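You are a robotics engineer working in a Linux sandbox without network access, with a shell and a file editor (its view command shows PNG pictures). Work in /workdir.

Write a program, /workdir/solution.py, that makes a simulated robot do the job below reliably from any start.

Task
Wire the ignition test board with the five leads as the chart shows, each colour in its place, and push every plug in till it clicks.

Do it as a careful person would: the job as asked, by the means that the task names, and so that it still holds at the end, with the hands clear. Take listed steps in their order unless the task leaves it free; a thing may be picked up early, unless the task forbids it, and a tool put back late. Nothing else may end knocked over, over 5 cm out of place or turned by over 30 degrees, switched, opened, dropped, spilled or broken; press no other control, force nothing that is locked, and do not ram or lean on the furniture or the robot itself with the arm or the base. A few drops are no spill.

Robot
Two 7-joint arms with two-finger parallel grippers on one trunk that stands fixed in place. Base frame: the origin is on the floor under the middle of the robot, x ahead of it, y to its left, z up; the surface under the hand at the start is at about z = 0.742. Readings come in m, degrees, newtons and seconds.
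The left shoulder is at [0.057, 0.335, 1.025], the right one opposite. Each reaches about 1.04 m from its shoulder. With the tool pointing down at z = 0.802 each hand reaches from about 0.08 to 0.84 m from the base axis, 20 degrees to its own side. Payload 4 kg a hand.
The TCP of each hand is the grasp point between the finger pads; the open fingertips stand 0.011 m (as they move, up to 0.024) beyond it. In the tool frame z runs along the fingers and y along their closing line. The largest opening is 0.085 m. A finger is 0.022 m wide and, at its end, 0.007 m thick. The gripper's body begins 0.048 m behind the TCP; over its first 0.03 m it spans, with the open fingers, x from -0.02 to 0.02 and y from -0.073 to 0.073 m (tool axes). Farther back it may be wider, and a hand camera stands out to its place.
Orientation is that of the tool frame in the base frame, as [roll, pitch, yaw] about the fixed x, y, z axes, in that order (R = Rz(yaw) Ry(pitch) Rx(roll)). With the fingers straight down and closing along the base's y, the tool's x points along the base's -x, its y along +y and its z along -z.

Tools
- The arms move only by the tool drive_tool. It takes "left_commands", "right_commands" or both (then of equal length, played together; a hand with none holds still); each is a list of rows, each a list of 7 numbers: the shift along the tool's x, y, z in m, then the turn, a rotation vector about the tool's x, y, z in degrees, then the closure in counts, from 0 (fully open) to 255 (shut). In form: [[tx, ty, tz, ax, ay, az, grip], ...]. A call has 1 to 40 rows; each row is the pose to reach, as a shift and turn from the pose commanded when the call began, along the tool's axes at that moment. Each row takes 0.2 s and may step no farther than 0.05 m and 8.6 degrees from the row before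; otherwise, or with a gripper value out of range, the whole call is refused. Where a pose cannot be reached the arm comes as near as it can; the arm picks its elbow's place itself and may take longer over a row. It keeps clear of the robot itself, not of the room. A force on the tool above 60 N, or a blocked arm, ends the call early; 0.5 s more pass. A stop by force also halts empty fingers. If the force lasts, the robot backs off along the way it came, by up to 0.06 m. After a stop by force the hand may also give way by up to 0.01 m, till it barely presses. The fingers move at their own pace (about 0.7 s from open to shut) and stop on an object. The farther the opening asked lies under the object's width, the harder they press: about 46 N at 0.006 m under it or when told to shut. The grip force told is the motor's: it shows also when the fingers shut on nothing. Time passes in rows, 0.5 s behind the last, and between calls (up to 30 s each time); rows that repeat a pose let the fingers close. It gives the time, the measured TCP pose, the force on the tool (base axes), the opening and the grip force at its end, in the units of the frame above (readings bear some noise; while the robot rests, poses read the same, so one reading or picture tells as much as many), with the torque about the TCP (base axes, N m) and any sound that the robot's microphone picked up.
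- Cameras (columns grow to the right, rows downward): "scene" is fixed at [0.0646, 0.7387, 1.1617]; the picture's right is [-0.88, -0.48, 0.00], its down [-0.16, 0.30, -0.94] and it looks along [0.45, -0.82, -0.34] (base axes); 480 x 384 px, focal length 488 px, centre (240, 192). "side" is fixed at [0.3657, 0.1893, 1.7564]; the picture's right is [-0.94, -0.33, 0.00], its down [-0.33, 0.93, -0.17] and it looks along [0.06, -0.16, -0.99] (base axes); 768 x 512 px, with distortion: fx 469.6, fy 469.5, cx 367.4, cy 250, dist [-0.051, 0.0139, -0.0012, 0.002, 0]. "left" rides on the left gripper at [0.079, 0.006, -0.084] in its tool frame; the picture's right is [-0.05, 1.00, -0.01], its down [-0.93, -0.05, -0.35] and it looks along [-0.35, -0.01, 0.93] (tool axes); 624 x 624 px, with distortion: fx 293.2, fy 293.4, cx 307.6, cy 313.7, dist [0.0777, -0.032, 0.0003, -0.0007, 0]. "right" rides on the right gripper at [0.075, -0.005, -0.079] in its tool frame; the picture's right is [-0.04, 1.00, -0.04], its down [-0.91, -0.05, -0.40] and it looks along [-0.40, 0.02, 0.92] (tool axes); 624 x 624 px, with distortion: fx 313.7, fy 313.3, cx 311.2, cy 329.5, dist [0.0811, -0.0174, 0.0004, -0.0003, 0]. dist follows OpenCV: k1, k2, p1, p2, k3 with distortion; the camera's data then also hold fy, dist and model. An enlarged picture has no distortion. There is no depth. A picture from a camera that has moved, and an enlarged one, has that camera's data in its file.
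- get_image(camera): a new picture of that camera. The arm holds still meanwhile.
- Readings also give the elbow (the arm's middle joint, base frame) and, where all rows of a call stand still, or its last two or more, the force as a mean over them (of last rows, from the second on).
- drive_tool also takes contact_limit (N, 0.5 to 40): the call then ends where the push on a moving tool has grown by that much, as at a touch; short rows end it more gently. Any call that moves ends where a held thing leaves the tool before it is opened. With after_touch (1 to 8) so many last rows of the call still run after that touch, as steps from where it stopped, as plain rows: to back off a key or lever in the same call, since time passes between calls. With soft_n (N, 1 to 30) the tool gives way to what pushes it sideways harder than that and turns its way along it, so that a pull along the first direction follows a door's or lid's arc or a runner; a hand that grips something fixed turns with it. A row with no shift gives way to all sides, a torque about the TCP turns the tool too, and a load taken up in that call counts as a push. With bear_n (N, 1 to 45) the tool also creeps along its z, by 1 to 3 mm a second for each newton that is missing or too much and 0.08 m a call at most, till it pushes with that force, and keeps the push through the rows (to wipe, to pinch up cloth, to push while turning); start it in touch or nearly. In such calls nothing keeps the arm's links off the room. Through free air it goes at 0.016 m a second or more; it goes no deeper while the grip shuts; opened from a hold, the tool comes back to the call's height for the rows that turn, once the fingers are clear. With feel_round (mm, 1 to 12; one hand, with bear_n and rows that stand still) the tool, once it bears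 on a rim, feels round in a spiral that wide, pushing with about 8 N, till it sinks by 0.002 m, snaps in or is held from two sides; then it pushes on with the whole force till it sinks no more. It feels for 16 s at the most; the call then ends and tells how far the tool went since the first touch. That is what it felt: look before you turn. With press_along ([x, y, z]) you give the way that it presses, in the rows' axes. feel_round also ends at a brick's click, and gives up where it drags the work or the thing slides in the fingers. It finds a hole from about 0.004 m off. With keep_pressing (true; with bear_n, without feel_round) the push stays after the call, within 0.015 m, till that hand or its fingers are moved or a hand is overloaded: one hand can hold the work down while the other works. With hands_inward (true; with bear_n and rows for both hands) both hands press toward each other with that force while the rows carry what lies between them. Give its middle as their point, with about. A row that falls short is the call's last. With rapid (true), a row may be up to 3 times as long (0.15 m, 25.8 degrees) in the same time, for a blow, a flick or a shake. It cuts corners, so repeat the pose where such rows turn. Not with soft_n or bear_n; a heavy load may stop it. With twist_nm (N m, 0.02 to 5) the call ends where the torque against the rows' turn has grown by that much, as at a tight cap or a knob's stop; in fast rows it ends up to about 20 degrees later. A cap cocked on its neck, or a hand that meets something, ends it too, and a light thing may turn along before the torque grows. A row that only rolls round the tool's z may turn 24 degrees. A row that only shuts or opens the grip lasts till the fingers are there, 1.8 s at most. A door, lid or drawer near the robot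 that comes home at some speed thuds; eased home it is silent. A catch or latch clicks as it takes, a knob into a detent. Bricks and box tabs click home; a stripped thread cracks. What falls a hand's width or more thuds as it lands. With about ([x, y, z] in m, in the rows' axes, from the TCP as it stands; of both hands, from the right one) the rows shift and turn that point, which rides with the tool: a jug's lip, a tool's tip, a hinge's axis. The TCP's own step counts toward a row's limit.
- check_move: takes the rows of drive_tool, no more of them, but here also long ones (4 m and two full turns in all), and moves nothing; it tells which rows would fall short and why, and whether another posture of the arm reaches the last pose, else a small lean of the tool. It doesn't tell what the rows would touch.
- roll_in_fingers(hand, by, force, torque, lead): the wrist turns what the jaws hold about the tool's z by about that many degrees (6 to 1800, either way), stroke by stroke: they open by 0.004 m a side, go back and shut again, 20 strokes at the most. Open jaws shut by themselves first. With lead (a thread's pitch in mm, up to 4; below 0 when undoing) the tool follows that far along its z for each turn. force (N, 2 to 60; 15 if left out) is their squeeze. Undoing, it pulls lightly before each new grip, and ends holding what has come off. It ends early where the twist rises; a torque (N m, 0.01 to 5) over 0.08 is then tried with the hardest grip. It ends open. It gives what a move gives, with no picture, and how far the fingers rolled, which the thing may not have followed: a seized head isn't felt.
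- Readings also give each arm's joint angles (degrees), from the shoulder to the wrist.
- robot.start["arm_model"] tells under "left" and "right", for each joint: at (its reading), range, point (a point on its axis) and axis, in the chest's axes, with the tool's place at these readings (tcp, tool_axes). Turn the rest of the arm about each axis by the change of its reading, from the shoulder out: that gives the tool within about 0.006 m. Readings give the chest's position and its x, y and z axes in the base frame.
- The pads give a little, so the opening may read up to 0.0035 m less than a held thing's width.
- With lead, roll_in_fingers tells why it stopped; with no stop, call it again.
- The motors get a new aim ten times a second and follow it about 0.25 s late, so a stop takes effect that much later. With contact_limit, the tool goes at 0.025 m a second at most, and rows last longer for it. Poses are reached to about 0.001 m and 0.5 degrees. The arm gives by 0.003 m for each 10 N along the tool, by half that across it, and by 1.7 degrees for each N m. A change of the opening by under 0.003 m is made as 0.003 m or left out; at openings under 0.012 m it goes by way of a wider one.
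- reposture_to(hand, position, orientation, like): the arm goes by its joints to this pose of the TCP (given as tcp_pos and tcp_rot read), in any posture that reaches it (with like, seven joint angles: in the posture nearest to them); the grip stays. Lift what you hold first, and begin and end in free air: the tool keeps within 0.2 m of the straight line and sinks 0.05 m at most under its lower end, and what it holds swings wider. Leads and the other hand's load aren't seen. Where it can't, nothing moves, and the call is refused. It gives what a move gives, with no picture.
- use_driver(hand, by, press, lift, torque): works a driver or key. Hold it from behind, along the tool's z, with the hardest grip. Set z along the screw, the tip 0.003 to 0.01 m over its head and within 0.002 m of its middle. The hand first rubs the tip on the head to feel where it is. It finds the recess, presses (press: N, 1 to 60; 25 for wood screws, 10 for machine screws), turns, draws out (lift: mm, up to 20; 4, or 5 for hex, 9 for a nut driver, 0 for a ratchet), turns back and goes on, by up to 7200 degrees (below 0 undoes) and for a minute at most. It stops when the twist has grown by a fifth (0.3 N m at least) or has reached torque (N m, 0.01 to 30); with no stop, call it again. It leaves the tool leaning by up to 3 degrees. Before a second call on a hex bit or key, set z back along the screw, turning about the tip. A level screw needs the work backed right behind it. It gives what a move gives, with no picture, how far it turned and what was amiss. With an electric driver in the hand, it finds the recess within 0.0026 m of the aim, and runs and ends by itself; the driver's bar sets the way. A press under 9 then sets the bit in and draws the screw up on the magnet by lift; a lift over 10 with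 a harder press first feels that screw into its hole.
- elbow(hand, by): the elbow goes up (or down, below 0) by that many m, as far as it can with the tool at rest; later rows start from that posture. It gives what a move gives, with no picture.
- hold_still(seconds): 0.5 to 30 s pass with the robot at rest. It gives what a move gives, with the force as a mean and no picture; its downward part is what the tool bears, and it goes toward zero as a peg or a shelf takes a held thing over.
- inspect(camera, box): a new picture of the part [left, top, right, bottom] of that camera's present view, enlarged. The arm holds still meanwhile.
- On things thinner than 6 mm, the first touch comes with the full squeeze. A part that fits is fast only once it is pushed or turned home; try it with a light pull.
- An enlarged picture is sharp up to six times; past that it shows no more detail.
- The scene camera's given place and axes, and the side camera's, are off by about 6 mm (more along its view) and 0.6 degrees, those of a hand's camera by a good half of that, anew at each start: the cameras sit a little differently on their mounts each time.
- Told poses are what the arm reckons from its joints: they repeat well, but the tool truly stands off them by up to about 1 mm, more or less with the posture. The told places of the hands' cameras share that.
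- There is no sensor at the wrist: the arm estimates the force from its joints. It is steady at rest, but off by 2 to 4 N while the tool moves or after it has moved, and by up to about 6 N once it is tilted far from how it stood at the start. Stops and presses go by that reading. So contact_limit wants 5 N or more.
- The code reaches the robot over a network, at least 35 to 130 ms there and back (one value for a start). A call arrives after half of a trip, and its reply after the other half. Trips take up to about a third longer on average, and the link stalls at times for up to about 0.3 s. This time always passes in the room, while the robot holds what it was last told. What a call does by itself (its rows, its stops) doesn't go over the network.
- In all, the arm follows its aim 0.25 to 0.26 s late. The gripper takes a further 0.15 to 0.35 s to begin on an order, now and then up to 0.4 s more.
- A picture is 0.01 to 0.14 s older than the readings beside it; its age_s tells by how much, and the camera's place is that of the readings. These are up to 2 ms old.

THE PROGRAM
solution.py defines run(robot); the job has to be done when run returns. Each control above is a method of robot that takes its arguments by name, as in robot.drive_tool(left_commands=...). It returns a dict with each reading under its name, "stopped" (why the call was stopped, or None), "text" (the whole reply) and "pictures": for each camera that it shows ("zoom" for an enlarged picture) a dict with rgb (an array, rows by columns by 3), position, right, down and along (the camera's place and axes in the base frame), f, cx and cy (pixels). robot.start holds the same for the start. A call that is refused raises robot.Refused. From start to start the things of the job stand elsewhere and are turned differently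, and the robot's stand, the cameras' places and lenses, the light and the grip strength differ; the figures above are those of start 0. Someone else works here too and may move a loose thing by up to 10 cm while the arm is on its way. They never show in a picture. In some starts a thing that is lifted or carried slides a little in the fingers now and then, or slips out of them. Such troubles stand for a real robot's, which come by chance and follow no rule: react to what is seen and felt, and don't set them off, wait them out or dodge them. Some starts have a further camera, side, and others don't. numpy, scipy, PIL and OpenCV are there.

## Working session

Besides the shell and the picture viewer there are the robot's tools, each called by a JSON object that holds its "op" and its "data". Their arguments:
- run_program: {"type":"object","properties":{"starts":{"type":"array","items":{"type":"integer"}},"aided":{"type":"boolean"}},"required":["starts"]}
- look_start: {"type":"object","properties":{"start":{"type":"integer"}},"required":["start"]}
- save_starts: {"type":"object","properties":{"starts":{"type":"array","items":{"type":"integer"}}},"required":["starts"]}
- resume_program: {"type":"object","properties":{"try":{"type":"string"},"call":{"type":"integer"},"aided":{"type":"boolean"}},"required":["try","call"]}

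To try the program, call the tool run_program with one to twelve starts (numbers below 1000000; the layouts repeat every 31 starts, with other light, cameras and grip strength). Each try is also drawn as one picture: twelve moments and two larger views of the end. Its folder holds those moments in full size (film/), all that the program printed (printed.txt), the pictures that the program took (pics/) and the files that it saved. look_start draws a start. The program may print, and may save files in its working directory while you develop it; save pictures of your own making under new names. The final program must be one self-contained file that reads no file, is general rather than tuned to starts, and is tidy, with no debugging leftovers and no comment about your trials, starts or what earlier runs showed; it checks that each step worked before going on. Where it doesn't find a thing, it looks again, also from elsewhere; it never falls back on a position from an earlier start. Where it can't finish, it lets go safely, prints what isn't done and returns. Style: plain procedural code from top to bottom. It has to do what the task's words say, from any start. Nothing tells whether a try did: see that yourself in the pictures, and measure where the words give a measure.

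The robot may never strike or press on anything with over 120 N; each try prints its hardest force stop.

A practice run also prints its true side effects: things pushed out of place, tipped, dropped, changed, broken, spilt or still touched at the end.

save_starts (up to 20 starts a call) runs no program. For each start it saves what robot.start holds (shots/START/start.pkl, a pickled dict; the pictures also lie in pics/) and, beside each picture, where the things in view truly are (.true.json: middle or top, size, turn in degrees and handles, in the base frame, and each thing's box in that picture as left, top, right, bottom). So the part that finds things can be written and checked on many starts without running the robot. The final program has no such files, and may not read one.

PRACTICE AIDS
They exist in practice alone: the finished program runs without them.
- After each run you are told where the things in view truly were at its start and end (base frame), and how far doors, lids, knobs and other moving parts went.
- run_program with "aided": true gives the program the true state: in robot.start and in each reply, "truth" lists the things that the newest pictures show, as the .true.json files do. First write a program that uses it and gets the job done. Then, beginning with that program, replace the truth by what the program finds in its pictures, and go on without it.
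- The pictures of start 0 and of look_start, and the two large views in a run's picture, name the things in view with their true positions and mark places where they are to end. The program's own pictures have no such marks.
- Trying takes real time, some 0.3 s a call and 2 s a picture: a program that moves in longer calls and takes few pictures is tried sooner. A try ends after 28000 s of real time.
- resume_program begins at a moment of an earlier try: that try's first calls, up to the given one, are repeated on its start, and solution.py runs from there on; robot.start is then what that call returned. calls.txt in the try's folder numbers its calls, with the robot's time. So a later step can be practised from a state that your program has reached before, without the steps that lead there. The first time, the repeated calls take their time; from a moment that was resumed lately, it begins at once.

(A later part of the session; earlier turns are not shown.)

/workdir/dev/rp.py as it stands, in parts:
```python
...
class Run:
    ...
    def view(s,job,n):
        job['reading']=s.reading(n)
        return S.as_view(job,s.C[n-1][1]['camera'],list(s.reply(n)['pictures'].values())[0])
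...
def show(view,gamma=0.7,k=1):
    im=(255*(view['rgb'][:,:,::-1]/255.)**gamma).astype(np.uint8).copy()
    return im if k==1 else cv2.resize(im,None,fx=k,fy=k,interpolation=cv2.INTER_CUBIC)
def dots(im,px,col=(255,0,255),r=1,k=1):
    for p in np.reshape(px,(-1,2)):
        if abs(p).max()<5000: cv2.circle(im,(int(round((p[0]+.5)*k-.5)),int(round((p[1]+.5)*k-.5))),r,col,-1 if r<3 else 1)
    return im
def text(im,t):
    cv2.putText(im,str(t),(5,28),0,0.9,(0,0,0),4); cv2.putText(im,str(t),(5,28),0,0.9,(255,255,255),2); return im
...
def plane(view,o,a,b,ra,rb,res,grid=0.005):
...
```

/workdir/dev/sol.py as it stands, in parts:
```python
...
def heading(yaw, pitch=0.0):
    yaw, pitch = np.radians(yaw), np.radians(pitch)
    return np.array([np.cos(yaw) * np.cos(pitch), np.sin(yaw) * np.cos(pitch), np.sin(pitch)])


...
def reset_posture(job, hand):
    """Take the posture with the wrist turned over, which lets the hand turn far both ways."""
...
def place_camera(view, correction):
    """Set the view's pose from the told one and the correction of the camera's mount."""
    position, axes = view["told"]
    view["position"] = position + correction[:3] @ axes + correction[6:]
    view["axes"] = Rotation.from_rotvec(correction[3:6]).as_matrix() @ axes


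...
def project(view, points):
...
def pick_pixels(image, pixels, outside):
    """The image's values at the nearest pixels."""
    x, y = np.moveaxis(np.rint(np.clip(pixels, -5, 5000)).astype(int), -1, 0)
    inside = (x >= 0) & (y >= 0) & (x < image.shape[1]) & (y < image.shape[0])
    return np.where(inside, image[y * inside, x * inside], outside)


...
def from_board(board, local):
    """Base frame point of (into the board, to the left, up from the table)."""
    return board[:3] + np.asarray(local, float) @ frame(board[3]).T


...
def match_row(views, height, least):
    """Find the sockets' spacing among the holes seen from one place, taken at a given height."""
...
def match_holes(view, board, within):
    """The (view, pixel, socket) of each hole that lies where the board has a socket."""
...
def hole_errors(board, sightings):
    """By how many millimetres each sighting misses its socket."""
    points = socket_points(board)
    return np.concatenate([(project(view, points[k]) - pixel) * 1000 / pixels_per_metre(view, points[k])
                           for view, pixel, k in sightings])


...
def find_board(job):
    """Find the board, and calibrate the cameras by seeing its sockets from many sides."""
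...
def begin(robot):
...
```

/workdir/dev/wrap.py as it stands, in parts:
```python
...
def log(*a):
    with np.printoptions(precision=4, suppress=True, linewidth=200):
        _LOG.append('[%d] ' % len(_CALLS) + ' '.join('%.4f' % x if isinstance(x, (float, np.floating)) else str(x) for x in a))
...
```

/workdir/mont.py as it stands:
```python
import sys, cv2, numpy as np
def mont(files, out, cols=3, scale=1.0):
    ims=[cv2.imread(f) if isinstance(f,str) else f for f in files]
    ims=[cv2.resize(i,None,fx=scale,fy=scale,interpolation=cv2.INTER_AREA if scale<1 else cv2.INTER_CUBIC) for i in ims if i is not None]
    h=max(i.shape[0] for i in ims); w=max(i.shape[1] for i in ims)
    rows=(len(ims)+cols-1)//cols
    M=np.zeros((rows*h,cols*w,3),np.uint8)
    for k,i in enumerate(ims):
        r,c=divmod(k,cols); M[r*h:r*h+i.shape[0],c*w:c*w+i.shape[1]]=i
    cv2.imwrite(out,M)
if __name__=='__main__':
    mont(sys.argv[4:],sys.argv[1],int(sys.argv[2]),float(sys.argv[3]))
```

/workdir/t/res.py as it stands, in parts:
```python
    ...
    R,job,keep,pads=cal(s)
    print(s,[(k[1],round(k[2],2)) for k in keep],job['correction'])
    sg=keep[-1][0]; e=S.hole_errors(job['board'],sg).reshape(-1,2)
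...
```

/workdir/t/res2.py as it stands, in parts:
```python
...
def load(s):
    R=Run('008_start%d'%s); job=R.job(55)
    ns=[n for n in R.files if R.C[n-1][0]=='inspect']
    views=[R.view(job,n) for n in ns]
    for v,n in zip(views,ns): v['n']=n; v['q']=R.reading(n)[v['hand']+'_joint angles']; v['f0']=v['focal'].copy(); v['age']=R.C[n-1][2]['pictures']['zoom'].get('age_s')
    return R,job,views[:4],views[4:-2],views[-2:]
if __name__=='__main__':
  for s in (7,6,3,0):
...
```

```bash
cd /workdir && cat > t/padfit.py <<'E'
import sys; sys.path.insert(0,'dev'); sys.path.insert(0,'t')
from rp import *
from res2 import load
from scipy.optimize import least_squares
import time
G0=np.array([11,41.9,43.5,48.5,-26.5,11.0,0.0])
def edges(g,side):
    X,Y0,Y1,Y2,Z0,Z1,sp=g
    seg=[((X,Y1,Z0+1),(X,Y1,Z1-8)),((X,Y2,Z0+1),(X,Y2,Z1-8)),((X,Y1+.7,Z0),(X,Y2-.7,Z0)),((X,Y0,Z0+1),(X,Y0,Z1-8)),
         ((-X,Y0,Z0+1),(-X,Y0,Z1-8)),((X-1,Y0,Z0),(-X+1,Y0,Z0)),((3,Y0,Z1),(-3,Y0,Z1))]
    P=np.array([np.linspace(a,b,12) for a,b in seg]); P[...,1]+=(P[...,2]-Z1)*np.radians(sp)
    D=np.repeat(P[:,-1:]-P[:,:1],12,1)
    return P.reshape(-1,3)*[1,side,1]/1000, D.reshape(-1,3)*[1,side,1]/1000
def normals(v,P,D):
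    t,a=v['tool']; p=S.project(v,t+P@a.T); q=S.project(v,t+(P+D*0.01)@a.T); d=q-p; d/=np.linalg.norm(d,axis=1,keepdims=True)
    return p,np.c_[d[:,1],-d[:,0]]
def prep(v):
    v['log']=np.log(cv2.GaussianBlur(v['rgb'].astype(np.float32),(0,0),1.0)+8)
def coarse(vs,g):
    sh=np.mgrid[-11:11.1:0.4,-11:11.1:0.4,-12:12.1:1.0].reshape(3,-1).T/1000
    score=np.zeros(len(sh))
    for v,side in zip(vs,(-1,1)):
        S.place_camera(v,np.zeros(9)); P,D=edges(g,side); p,n=normals(v,P,D); t,a=v['tool']
        gy,gx=np.gradient(v['log'],axis=(0,1))
        for k in range(7):
            m=np.tanh(np.abs(gx*n[12*k,0]+gy*n[12*k,1]).max(2)/0.04)
            m=cv2.GaussianBlur(m,(0,0),2.5)
            for q in P[12*k+1:12*k+12:3]:
                score+=S.pick_pixels(m,S.project(v,t+a@q-sh@v['axes']),0.1)
    return np.r_[sh[score.argmax()],np.zeros(6)]
def find(v,g,side,span):
    P,D=edges(g,side); p,n=normals(v,P,D)
    st=np.arange(-span-1,span+1.01,0.1); w=(p[:,None]+st[:,None]*n[:,None]).astype(np.float32)
    pr=np.exp(cv2.remap(v['log'],w,None,cv2.INTER_CUBIC,borderMode=cv2.BORDER_REPLICATE))
    f=np.linalg.norm(pr[:,20:]-pr[:,:-20],axis=-1)/pr.mean((1,2))[:,None]; b=f.argmax(1)
    good=(f.max(1)>0.06)&(b>0)&(b<f.shape[1]-1)&(p.min(1)>5)&(p.max(1)<618)
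    return good,p+st[10:-10][b][:,None]*n,n
def res(vs,g,obs,c):
    out=[]
    for v,side,(good,px,n) in zip(vs,(-1,1),obs):
        S.place_camera(v,c); t,a=v['tool']; P,_=edges(g,side)
        out.append(((S.project(v,t+P@a.T)-px)*n).sum(1)*good)
    return np.concatenate(out)
sp=np.array([.004]*3+[.007]*3)
def refine(vs,g,c,spans=(7,5,3)):
    for span in spans:
        for v in vs: S.place_camera(v,c)
        obs=[find(v,g,s,span) for v,s in zip(vs,(-1,1))]
        f=least_squares(lambda x:np.r_[res(vs,g,obs,np.r_[x*sp,0,0,0])/(span/5),x],c[:6]/sp,loss='cauchy')
        c=np.r_[f.x*sp,0,0,0]
    return c,obs
if __name__=='__main__':
    cams=[]
    for s in range(12):
        R,job,pads,views,closed=load(s)
        for h,vs,cl in (('left',pads[:2],closed[0]),('right',pads[2:],closed[1])):
            for v in vs: prep(v)
            t0=time.time(); c=coarse(vs,G0); c,obs=refine(vs,G0,c,(7,7))
            cams.append([s,h,vs,c,obs,job['correction'][h]])
            print(s,h,c[:6]*1000,(c-job['correction'][h])[:6]*1000,round(time.time()-t0,1),vs[0]['opening'])
    g=G0.copy()
    for it,span in enumerate((6,4,3)):
        def err(x):
            gg=np.r_[11,x[:6]]; o=[]
            for i,cm in enumerate(cams):
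                c=np.r_[x[6+6*i:12+6*i]*sp,0,0,0]
                o+= [res(cm[2],gg,cm[4],c)/0.5,(c-cm[5])[:6]/np.array([.001]*3+[.003]*3)*(cm[0]!=4)]
            return np.concatenate(o)
        f=least_squares(err,np.r_[g[1:],np.concatenate([cm[3][:6]/sp for cm in cams])],loss='cauchy',max_nfev=10)
        g=np.r_[11,f.x[:6]]; print(g)
        for i,cm in enumerate(cams): cm[3],cm[4]=refine(cm[2],g,np.r_[f.x[6+6*i:12+6*i]*sp,0,0,0],(span,))
    for cm in cams:
        r=res(cm[2],g,cm[4],cm[3]); print(cm[0],cm[1],np.round((cm[3]-cm[5])[:6]*1000,1),(r!=0).sum(),np.round(np.median(r.reshape(14,12),1),1))
    pickle.dump((g,[(c[0],c[1],c[3]) for c in cams]),open('t/pad.pkl','wb'))
    ims=[]
    for cm in cams[:16:4]:
        for v,s in zip(cm[2],(-1,1)): ims.append(dots(show(v),normals(v,*edges(g,s))[0]))
    mont(ims,'v/a.png',4,0.6)
E
python3 t/padfit.py
```

```text
0 left [-1.8532 -1.4318  5.5123 -5.946  -2.9176 -0.0568] [-0.2075  1.3679  0.6334 -4.2599 -0.2299 -0.0456] 0.7 0.0851
0 right [-0.4484  3.7911  4.9708 -0.5648  8.8773 -8.2592] [ 0.8662 -0.1009  1.5318  2.667   5.6555 -6.0337] 0.7 0.0851
1 left [ 2.2212 -1.1748  0.1004  0.3838 -1.95    1.0936] [ 0.5523  0.9502  1.381  -1.7595  1.6594 -0.2987] 0.7 0.0851
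1 right [-2.6978  1.8747  6.677  -6.7658  3.3491 -1.4823] [ 0.3116  0.7566  1.2694 -2.0968 -0.1924 -0.8717] 0.7 0.0851
2 left [ 0.9852  0.2586  7.2519  3.0507  2.5208 -0.1152] [ 1.1382  0.7697  1.7597 -3.1814  1.4316 -2.03  ] 0.7 0.0851
2 right [ 1.8051  0.227   0.6287 -4.5624 -0.6241  2.9174] [-0.4515  0.0029  1.4217 -0.3862 -4.3164  1.4969] 0.7 0.0851
3 left [-0.569   3.5692  4.4927 -1.9457  0.8009 -0.9102] [ 0.6033  0.2912  2.0205 -0.3109 -1.0471  0.1541] 0.7 0.0851
3 right [ 1.5026  0.3036 -0.4302 -2.4676 -6.5506 -1.9314] [ 0.7288  1.1896  1.0914 -1.0372  0.402   1.6447] 0.7 0.0851
4 left [ 2.8698  1.1162  9.9005 -3.4528  7.0949 -3.1523] [-1.5707 10.2385  1.0223 -5.4478  2.7497  1.3734] 0.7 0.0852
4 right [-3.1006  3.4822 -5.4395  3.787  -2.1348 -3.483 ] [-3.5706 11.7668  0.9997 -5.3844 -5.7546  0.5165] 0.7 0.0852
5 left [-1.343   4.7894  3.6688  6.9896 -2.3566 -3.059 ] [-0.348   0.6264  0.6629 -1.2153 -0.9011  0.0906] 0.9 0.0851
5 right [-1.6566  0.7367 -1.1204 -1.6052 -1.1896 -5.9838] [ 0.3051  0.5871  0.7547 -0.2856  0.1883 -1.0662] 0.8 0.0851
6 left [ 3.2854  0.2952 -4.5019  3.4238  1.6558  2.1149] [-0.4354  0.5004  2.6366 -4.7988  0.5008 -0.3018] 0.8 0.0852
6 right [ 0.3678  0.0585 -5.2897 -1.4009 -1.6087  2.6102] [ 0.0377  0.726   1.6115 -0.3234  0.3185 -0.9165] 0.8 0.0852
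7 left [-2.9793  2.044  -1.3192  6.4087 -4.077   2.0365] [-0.9722  1.6055  2.1932  3.7235  2.3753  6.0454] 0.8 0.0853
7 right [ 1.1012  0.1886  6.5309 -5.8704 -0.8783 -3.2815] [ 0.8441  0.9282  1.3953 -1.9691 -0.59   -2.7955] 0.7 0.0853
8 left [-1.7732  0.7652 -1.8321 -5.8936  3.4597 -5.4921] [ 0.2794  0.6866  1.7051 -3.1835 -0.5763 -2.2025] 0.7 0.085
8 right [-0.4294 -0.9861  4.7579 -2.224   3.1015 -4.9556] [  2.1944   0.1129   1.6682   3.6573   9.2151 -12.5335] 0.6 0.085
9 left [-0.9314  0.058   6.8446 -3.2129  8.5712 -7.405 ] [ 0.1314  0.391   2.678   0.3834  0.6832 -2.2479] 0.7 0.0851
9 right [-1.0094  5.2092  4.7213 -7.0927 -2.1125 -5.3566] [0.7443 0.3244 1.5287 0.5865 0.34   0.3416] 0.7 0.0851
10 left [-1.9013  0.4554  0.9717 -3.8125  2.3877  0.6145] [ 0.2465  1.5762  0.9982 -4.1977  1.6013 -1.6472] 0.6 0.0851
10 right [-1.3964  0.1917 -0.8409 -6.6277 -1.3076  1.5724] [-0.8547  0.7802  1.1874 -0.6533 -1.3597  0.4181] 0.7 0.0851
11 left [-1.6759  0.3422 -2.7111 -7.2695 -1.5606 -3.0911] [-0.2759  0.3866  1.867  -3.1809 -0.2733 -0.38  ] 0.7 0.0851
11 right [ 1.2533 -0.4357 -2.3475  2.4694 -5.9371 -0.1043] [ 0.4115  0.5598  1.4394 -0.8954  1.9597 -1.2103] 0.7 0.0851
[ 11.      42.5743  44.1375  49.1623 -26.1477  11.3572   0.0649]
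[ 11.      42.6546  44.226   49.266  -26.6017  10.873   -0.0237]
[ 11.      42.6524  44.2234  49.2648 -26.6068  10.8584  -0.0284]
0 left [-0.2  0.4 -0.7 -1.7 -0.1 -0.2] 145 [-0.   0.1  0.   0.1  0.   0.   0.2  0.1 -0.   0.   0.  -0.   0.   0. ]
0 right [ 0.  -0.1 -0.5  0.4  0.5 -0.6] 155 [-0.2  0.2  0.  -0.   0.  -0.   0.  -0.  -0.   0.   0.1 -0.1 -0.1  0.1]
1 left [ 0.6  0.1 -0.1  1.1  2.3 -0.7] 155 [ 0.2 -0.2  0.   0.  -0.  -0.   0.  -0.1 -0.1 -0.1  0.   0.  -0.  -0.2]
1 right [ 0.4 -0.  -0.1  0.1  0.5 -0.9] 159 [-0.1 -0.  -0.1  0.1 -0.   0.  -0.2  0.1  0.  -0.  -0.1 -0.2 -0.1  0. ]
2 left [ 1.  -0.2  0.4  0.8 -0.1 -1.5] 158 [ 0.2 -0.1  0.  -0.  -0.1 -0.   0.1 -0.2  0.2 -0.1  0.1  0.  -0.   0. ]
2 right [ 0.1 -0.8  0.   2.1 -1.3  0.3] 157 [-0.1 -0.1 -0.   0.1 -0.1  0.1 -0.  -0.  -0.  -0.   0.1 -0.  -0.   0. ]
3 left [ 0.7 -0.6  0.7  2.1 -1.5  0.5] 163 [-0.1  0.1  0.  -0.  -0.1 -0.1  0.1  0.1 -0.1 -0.   0.  -0.   0.  -0.1]
3 right [ 0.6  0.5 -0.4  0.9 -0.4  2. ] 167 [-0.1 -0.  -0.   0.   0.  -0.  -0.1  0.1  0.  -0.   0.1 -0.1 -0.   0.1]
4 left [-1.8  9.5 -0.4 -3.3  0.5  2.1] 156 [ 0.1  0.1  0.   0.  -0.2  0.   0.1  0.1 -0.1 -0.   0.   0.   0.  -0.1]
4 right [-3.5 11.  -0.6 -2.3 -5.   0.3] 166 [ 0.1  0.  -0.1 -0.1 -0.1  0.1 -0.4 -0.1  0.1 -0.1  0.2 -0.4 -0.   0.1]
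5 left [-0.3 -0.2 -0.7  1.   0.3 -0.5] 165 [-0.1 -0.1  0.1 -0.   0.1 -0.   0.1 -0.1 -0.   0.  -0.1  0.1  0.  -0.1]
5 right [ 0.6 -0.2 -0.7  2.3  2.  -1.6] 158 [ 0.  -0.  -0.1  0.2 -0.1  0.2 -0.3  0.1  0.1 -0.   0.  -0.1  0.2 -0.1]
6 left [-0.3 -0.2  1.1 -2.  -0.5  0.3] 163 [ 0.   0.  -0.  -0.  -0.  -0.1  0.3  0.2 -0.1 -0.  -0.1  0.   0.1 -0.3]
6 right [-0.1 -0.1  0.1  2.  -1.3 -0.3] 164 [-0.1 -0.1 -0.1  0.   0.1 -0.  -0.2  0.1 -0.   0.  -0.  -0.2 -0.1  0.1]
7 left [-0.5  1.4  0.3  1.   4.  -0.5] 167 [ 0.  -0.  -0.  -0.  -0.  -0.   0.1 -0.1  0.1  0.  -0.1  0.1  0.  -0.2]
7 right [ 1.   0.3 -0.   0.6  0.6 -3.1] 159 [ 0.  -0.  -0.1 -0.  -0.   0.1 -0.4  0.1  0.1 -0.   0.  -0.4 -0.   0.1]
8 left [ 0.4 -0.1  0.2 -0.4  0.6 -2.9] 165 [ 0.1 -0.2 -0.1 -0.  -0.1 -0.1  0.2 -0.2  0.  -0.   0.1 -0.   0.1 -0.2]
8 right [ 1.  -0.3 -0.2  1.6  2.8 -1.6] 155 [-0.2  0.1 -0.  -0.1  0.3  0.  -0.2 -0.  -0.   0.1  0.1 -0.2 -0.1  0.4]
9 left [ 0.1  0.2  0.6 -0.5 -0.8 -0.4] 155 [-0.   0.2  0.   0.  -0.2  0.   0.3  0.1 -0.1 -0.1 -0.   0.3  0.  -0.3]
9 right [ 0.5 -0.4  0.1  2.9 -0.3  0.5] 167 [-0.2  0.1 -0.   0.  -0.   0.1 -0.2  0.2 -0.1 -0.   0.1 -0.1 -0.   0.1]
10 left [ 0.2  0.7 -0.5 -1.5  1.6 -1.4] 165 [ 0.1 -0.  -0.1 -0.  -0.2 -0.  -0.  -0.1 -0.  -0.1 -0.1  0.1 -0.  -0.1]
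10 right [-0.5 -0.1 -0.4  2.1  0.1  0. ] 166 [-0.   0.   0.  -0.   0.   0.2 -0.4  0.   0.  -0.1  0.1 -0.3 -0.   0.2]
11 left [-0.3 -0.3  0.4 -0.7 -0.3 -0.5] 166 [ 0.1 -0.2  0.   0.1 -0.  -0.1  0.1 -0.  -0.  -0.  -0.1  0.1  0.  -0.1]
11 right [ 0.3 -0.5 -0.1  2.8  1.4 -1. ] 163 [ 0.2 -0.  -0.1  0.1 -0.3  0.  -0.3 -0.2  0.1 -0.   0.1  0.3 -0.   0.2]
```

```bash
cd /workdir && cat > t/padfit2.py <<'E'
import sys; sys.path.insert(0,'dev'); sys.path.insert(0,'t')
from padfit import *
g,cs=pickle.load(open('t/pad.pkl','rb')); cs={(s,h):c for s,h,c in cs}
import re
for s in range(12):
    R,job,pads,views,closed=load(s)
    out=[]
    for v in closed:
        prep(v); S.place_camera(v,cs[s,v['hand']])
        for side in (-1,1):
            x=np.array([v['opening']*500-42.55,13.0,0.])
            def gg(x): return g+np.array([0,x[0],x[0],x[0],x[1],x[1],x[2]])
            for span in (8,4):
                ob=find(v,gg(x),side,span); m=np.isin(np.arange(84)//12,(0,1,2))
                t,a=v['tool']
                x=least_squares(lambda x:((S.project(v,t+edges(gg(x),side)[0]@a.T)-ob[1])*ob[2]).sum(1)*ob[0]*m,x,loss='cauchy').x
            out.append('(%.2f %.2f %.2f)'%(x[0]-(v['opening']*500-42.55),x[1]+g[5],x[2]))
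    for v in views: S.place_camera(v,cs[s,v['hand']])
    b,sg1=S.match_row(views[:3],0.772,8)
    if b is None: print(s,'x'); continue
    b,sg2=S.match_row(views[3:6],0.772,8)
    b=least_squares(lambda b:S.hole_errors(b,sg1+sg2),b,x_scale='jac').x; b1=b.copy()
    sg=sum([S.match_holes(v,b,0.008) for v in views],[])
    f=least_squares(lambda b:S.hole_errors(b,sg),b,x_scale='jac')
    t=[float(x)+job['board'][2] for x in re.findall(r'touch \w+ \[.*?\] (\S+)',open(R.d+'/log.txt').read())]
    print(s,' '.join(out),'| rms %.2f'%f.fun.std(),'survey-all',np.round((b1-f.x)*[1e3,1e3,1e3,1,1e3],1),'size %.4f'%f.x[4],'touch',np.round((np.array(t)-f.x[2])*1e3,1))
E
python3 t/padfit2.py
```

```text
0 (-0.37 24.16 0.02) (0.07 24.19 0.02) (-0.46 24.24 -0.02) (0.36 24.20 0.09) | rms 0.20 survey-all [-0.7  0.   0.4 -0.  -1.6] size 1.0075 touch [ 0.3 -0. ]
1 (-0.13 24.24 0.08) (-0.03 24.25 -0.05) (0.16 24.32 -0.03) (-0.23 24.28 0.12) | rms 0.36 survey-all [-2.1 -0.5  1.4  0.1 -5.5] size 1.0679 touch [-0.5 -0.7]
2 (-0.37 24.34 -0.01) (0.20 24.33 0.07) (0.11 24.10 0.09) (0.14 24.03 0.02) | rms 0.33 survey-all [ 0.4 -0.1 -0.3  0.1  0.7] size 0.9290 touch [0.6 0.7]
3 (-0.11 24.37 0.02) (-0.00 24.39 0.01) (0.05 24.03 -0.09) (-0.31 24.01 0.13) | rms 0.34 survey-all [ 0.8 -0.2 -0.3  0.1  2.3] size 0.9729 touch [ 0.1 -0.1]
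4 (0.23 24.50 0.04) (-0.24 24.50 0.04) (-0.24 23.67 -0.07) (-0.11 24.44 0.05) | rms 0.49 survey-all [ -4.5  -0.    2.9  -0.  -10.8] size 1.0142 touch [-0.6  0.2]
5 (0.33 24.55 0.13) (-0.44 24.56 -0.10) (-0.24 23.64 0.03) (-0.11 23.57 -0.01) | rms 0.29 survey-all [-0.8 -0.3  0.7  0.  -1.3] size 1.0506 touch [0.1 0.1]
6 (-0.22 23.55 0.04) (0.19 24.48 -0.05) (-0.29 24.61 -0.08) (-0.01 24.56 0.12) | rms 0.32 survey-all [-0.6  0.3  0.5 -0.  -1.6] size 0.9382 touch [0.3 0.4]
7 (0.07 24.41 0.06) (-0.18 24.46 -0.04) (-0.27 24.39 -0.04) (0.16 24.33 0.07) | rms 0.63 survey-all [ -5.1  -0.4   4.2  -0.  -14.2] size 0.9745 touch [-1.  -0.5]
8 (-0.21 23.61 -0.10) (-0.07 24.43 0.12) (-0.24 23.94 0.05) (0.41 23.63 0.08) | rms 0.17 survey-all [ 0.5 -0.2 -0.6 -0.   2.2] size 0.9690 touch [0.4 0.4]
9 x
10 (0.00 23.93 0.06) (-0.05 23.91 -0.06) (0.14 24.04 0.03) (-0.31 24.03 0.06) | rms 0.30 survey-all [-2.   0.1  1.5 -0.  -5.5] size 1.0668 touch [-0.2 -0.3]
11 (0.58 23.63 0.09) (-0.60 23.91 0.02) (-0.08 23.84 -0.03) (-0.09 24.05 0.07) | rms 0.26 survey-all [ 1.4 -0.2 -1.  -0.   3.9] size 0.9862 touch [0.4 0.5]
```

```bash
cd /workdir && cat > dev/push.py <<'E'
import sys,re
for d in sys.argv[1:]:
    out=''
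    for l in open(d+'/log.txt'):
        m=re.match(r'\[(\d+)\] push (\S+) \[\s*(\S+)',l)
        if m: out+=' %s:%.0f'%(m[2],-float(m[3]))
        elif 'heard' in l and out: out+=' *'
        elif out and 'stop' not in l: print(out); out=''
E
python3 dev/push.py runs/007_start0; grep -h 'heard' runs/007_start*/log.txt | cut -d' ' -f2- | sort | uniq -c; grep -h ' stop ' runs/007_start*/log.txt | sed 's/.*hand)//' | sort | uniq -c
```

```text
 5.6:8 7.3:6 8.0:10 8.0:10 8.1:11 8.0:14 8.1:15 8.1:18 8.4:19 9.1:19 9.0:20 9.1:23 9.1:25 9.1:27 9.2:28 9.2:29 9.2:30 * 14.7:22
 5.2:8 7.6:7 8.1:7 8.3:8 8.5:10 8.7:11 9.0:13 9.4:14 9.4:16 9.4:16 10.1:18 10.1:19 10.6:21 12.0:19 * 14.2:18
 5.1:5 5.8:5 6.6:5 7.6:6 7.9:6 8.5:8 8.5:8 8.9:10 9.0:10 9.4:12 9.4:12 9.8:14 9.9:14 10.5:15 10.5:16 * 13.1:15
 4.6:5 4.9:6 5.1:7 7.7:4 7.9:6 8.1:7 8.4:8 8.8:10 8.8:10 9.2:12 9.2:12 9.6:14 9.6:15 10.0:17 12.5:16 * 13.1:15
 5.5:6 5.8:6 6.5:7 7.7:6 8.8:6 9.0:7 9.4:8 9.7:10 9.9:12 10.3:14 10.4:15 10.5:16 10.8:16 11.5:19 11.6:20 * 14.2:16
      5 heard snap
      2 : the force on the tool changed by as much as was asked; the commanded pose now 
      4 : the force on the tool changed by as much as was asked; the commanded pose now l
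      9 : the force on the tool changed by as much as was asked; the commanded pose now li
```

```bash
cd /workdir && cat >> dev/rp.py <<'E'
def top(view,board,res=0.0011,z=0.006):
    return plane(view,S.from_board(board,[0,0,z]),-S.heading(board[3]+90),-S.heading(board[3]),(-0.42,0.36),(-0.03,0.36),res,0)
def tops(R,job,n,res=0.0011):
    a,b=[top(R.view(job,k),job['board'],res) for k in (n,n+1)]
    w=a.shape[1]//2; a[:,w:]=b[:,w:]; return text(a,n)
def overviews(R): return [n for n in R.files if n>2 and R.C[n-1][0]=='get_image' and n<len(R.C) and R.C[n][0]=='get_image']
E
python3 - <<'E'
import sys; sys.path.insert(0,'dev')
from rp import *
R=Run('007_start0'); job=S.begin(R)
for h in S.SIDES: S.reset_posture(job,h)
S.find_board(job)
o=overviews(R)
mont([tops(R,job,n) for n in [o[i] for i in (1,3,4,5,7,11)]],'v/a.png',2,1)
E
```

```text
(no output)
```

View /workdir/v/a.png

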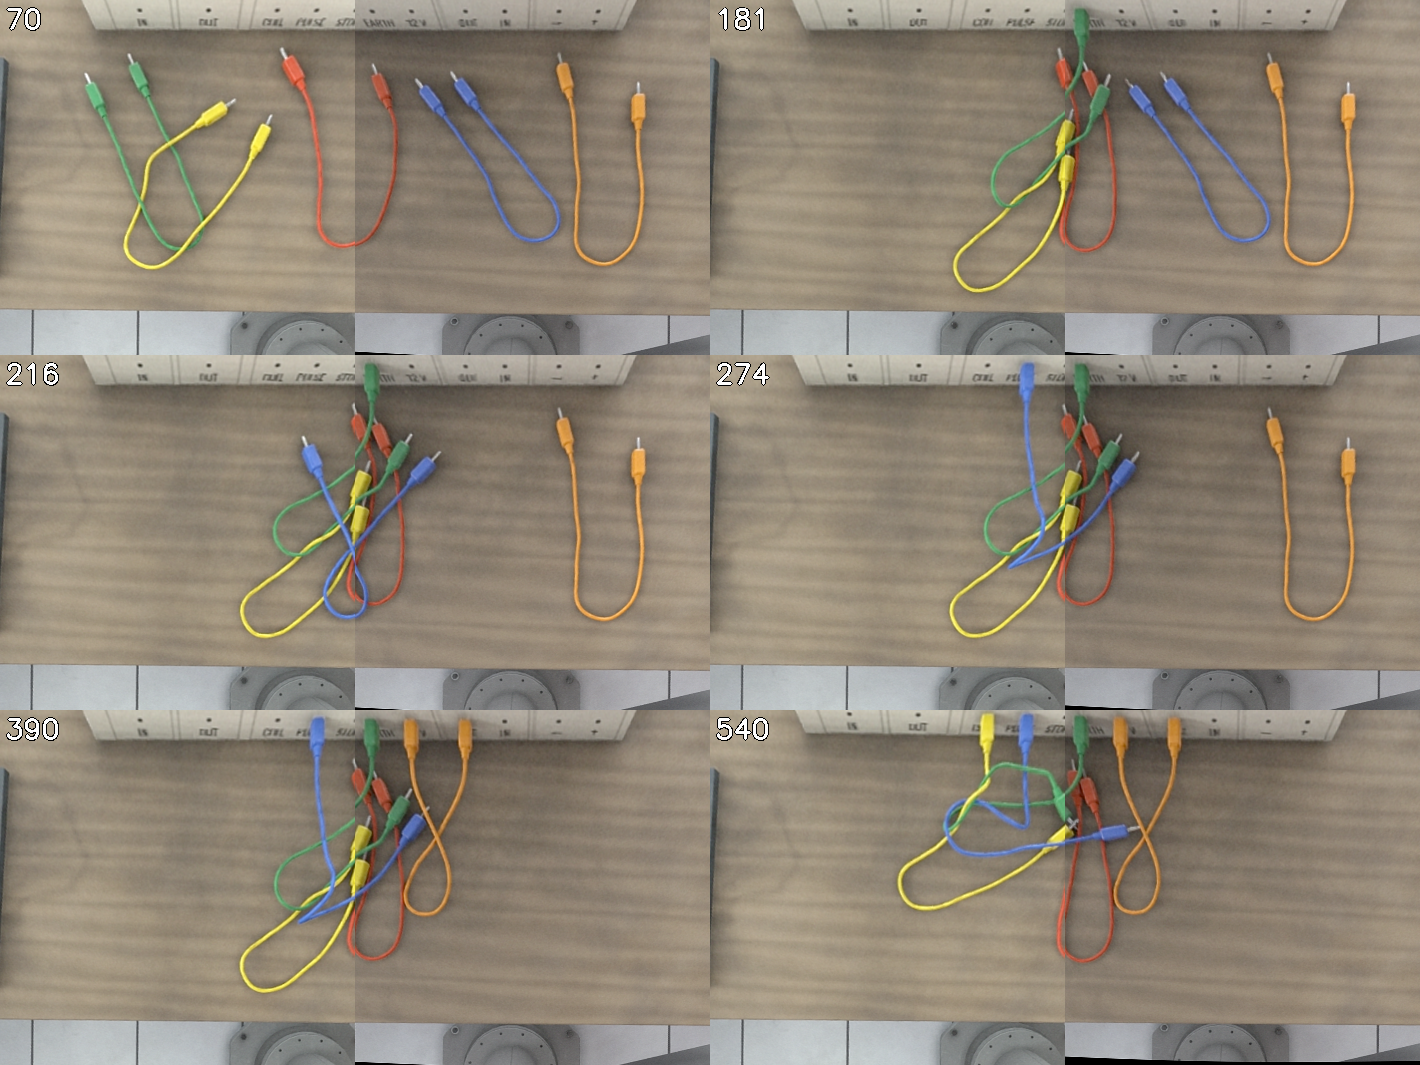

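```bash
cd /workdir && python3 - <<'E'
import sys; sys.path.insert(0,'dev')
from rp import *
ims=[]
for s in range(12):
    R=Run('008_start%d'%s); job=R.job(55)
    im=tops(R,job,overviews(R)[0],0.0015); im[:34,:60]=0
    ims.append(text(im,s))
mont(ims,'v/a.png',3,1)
E
```

```text
(no output)
```

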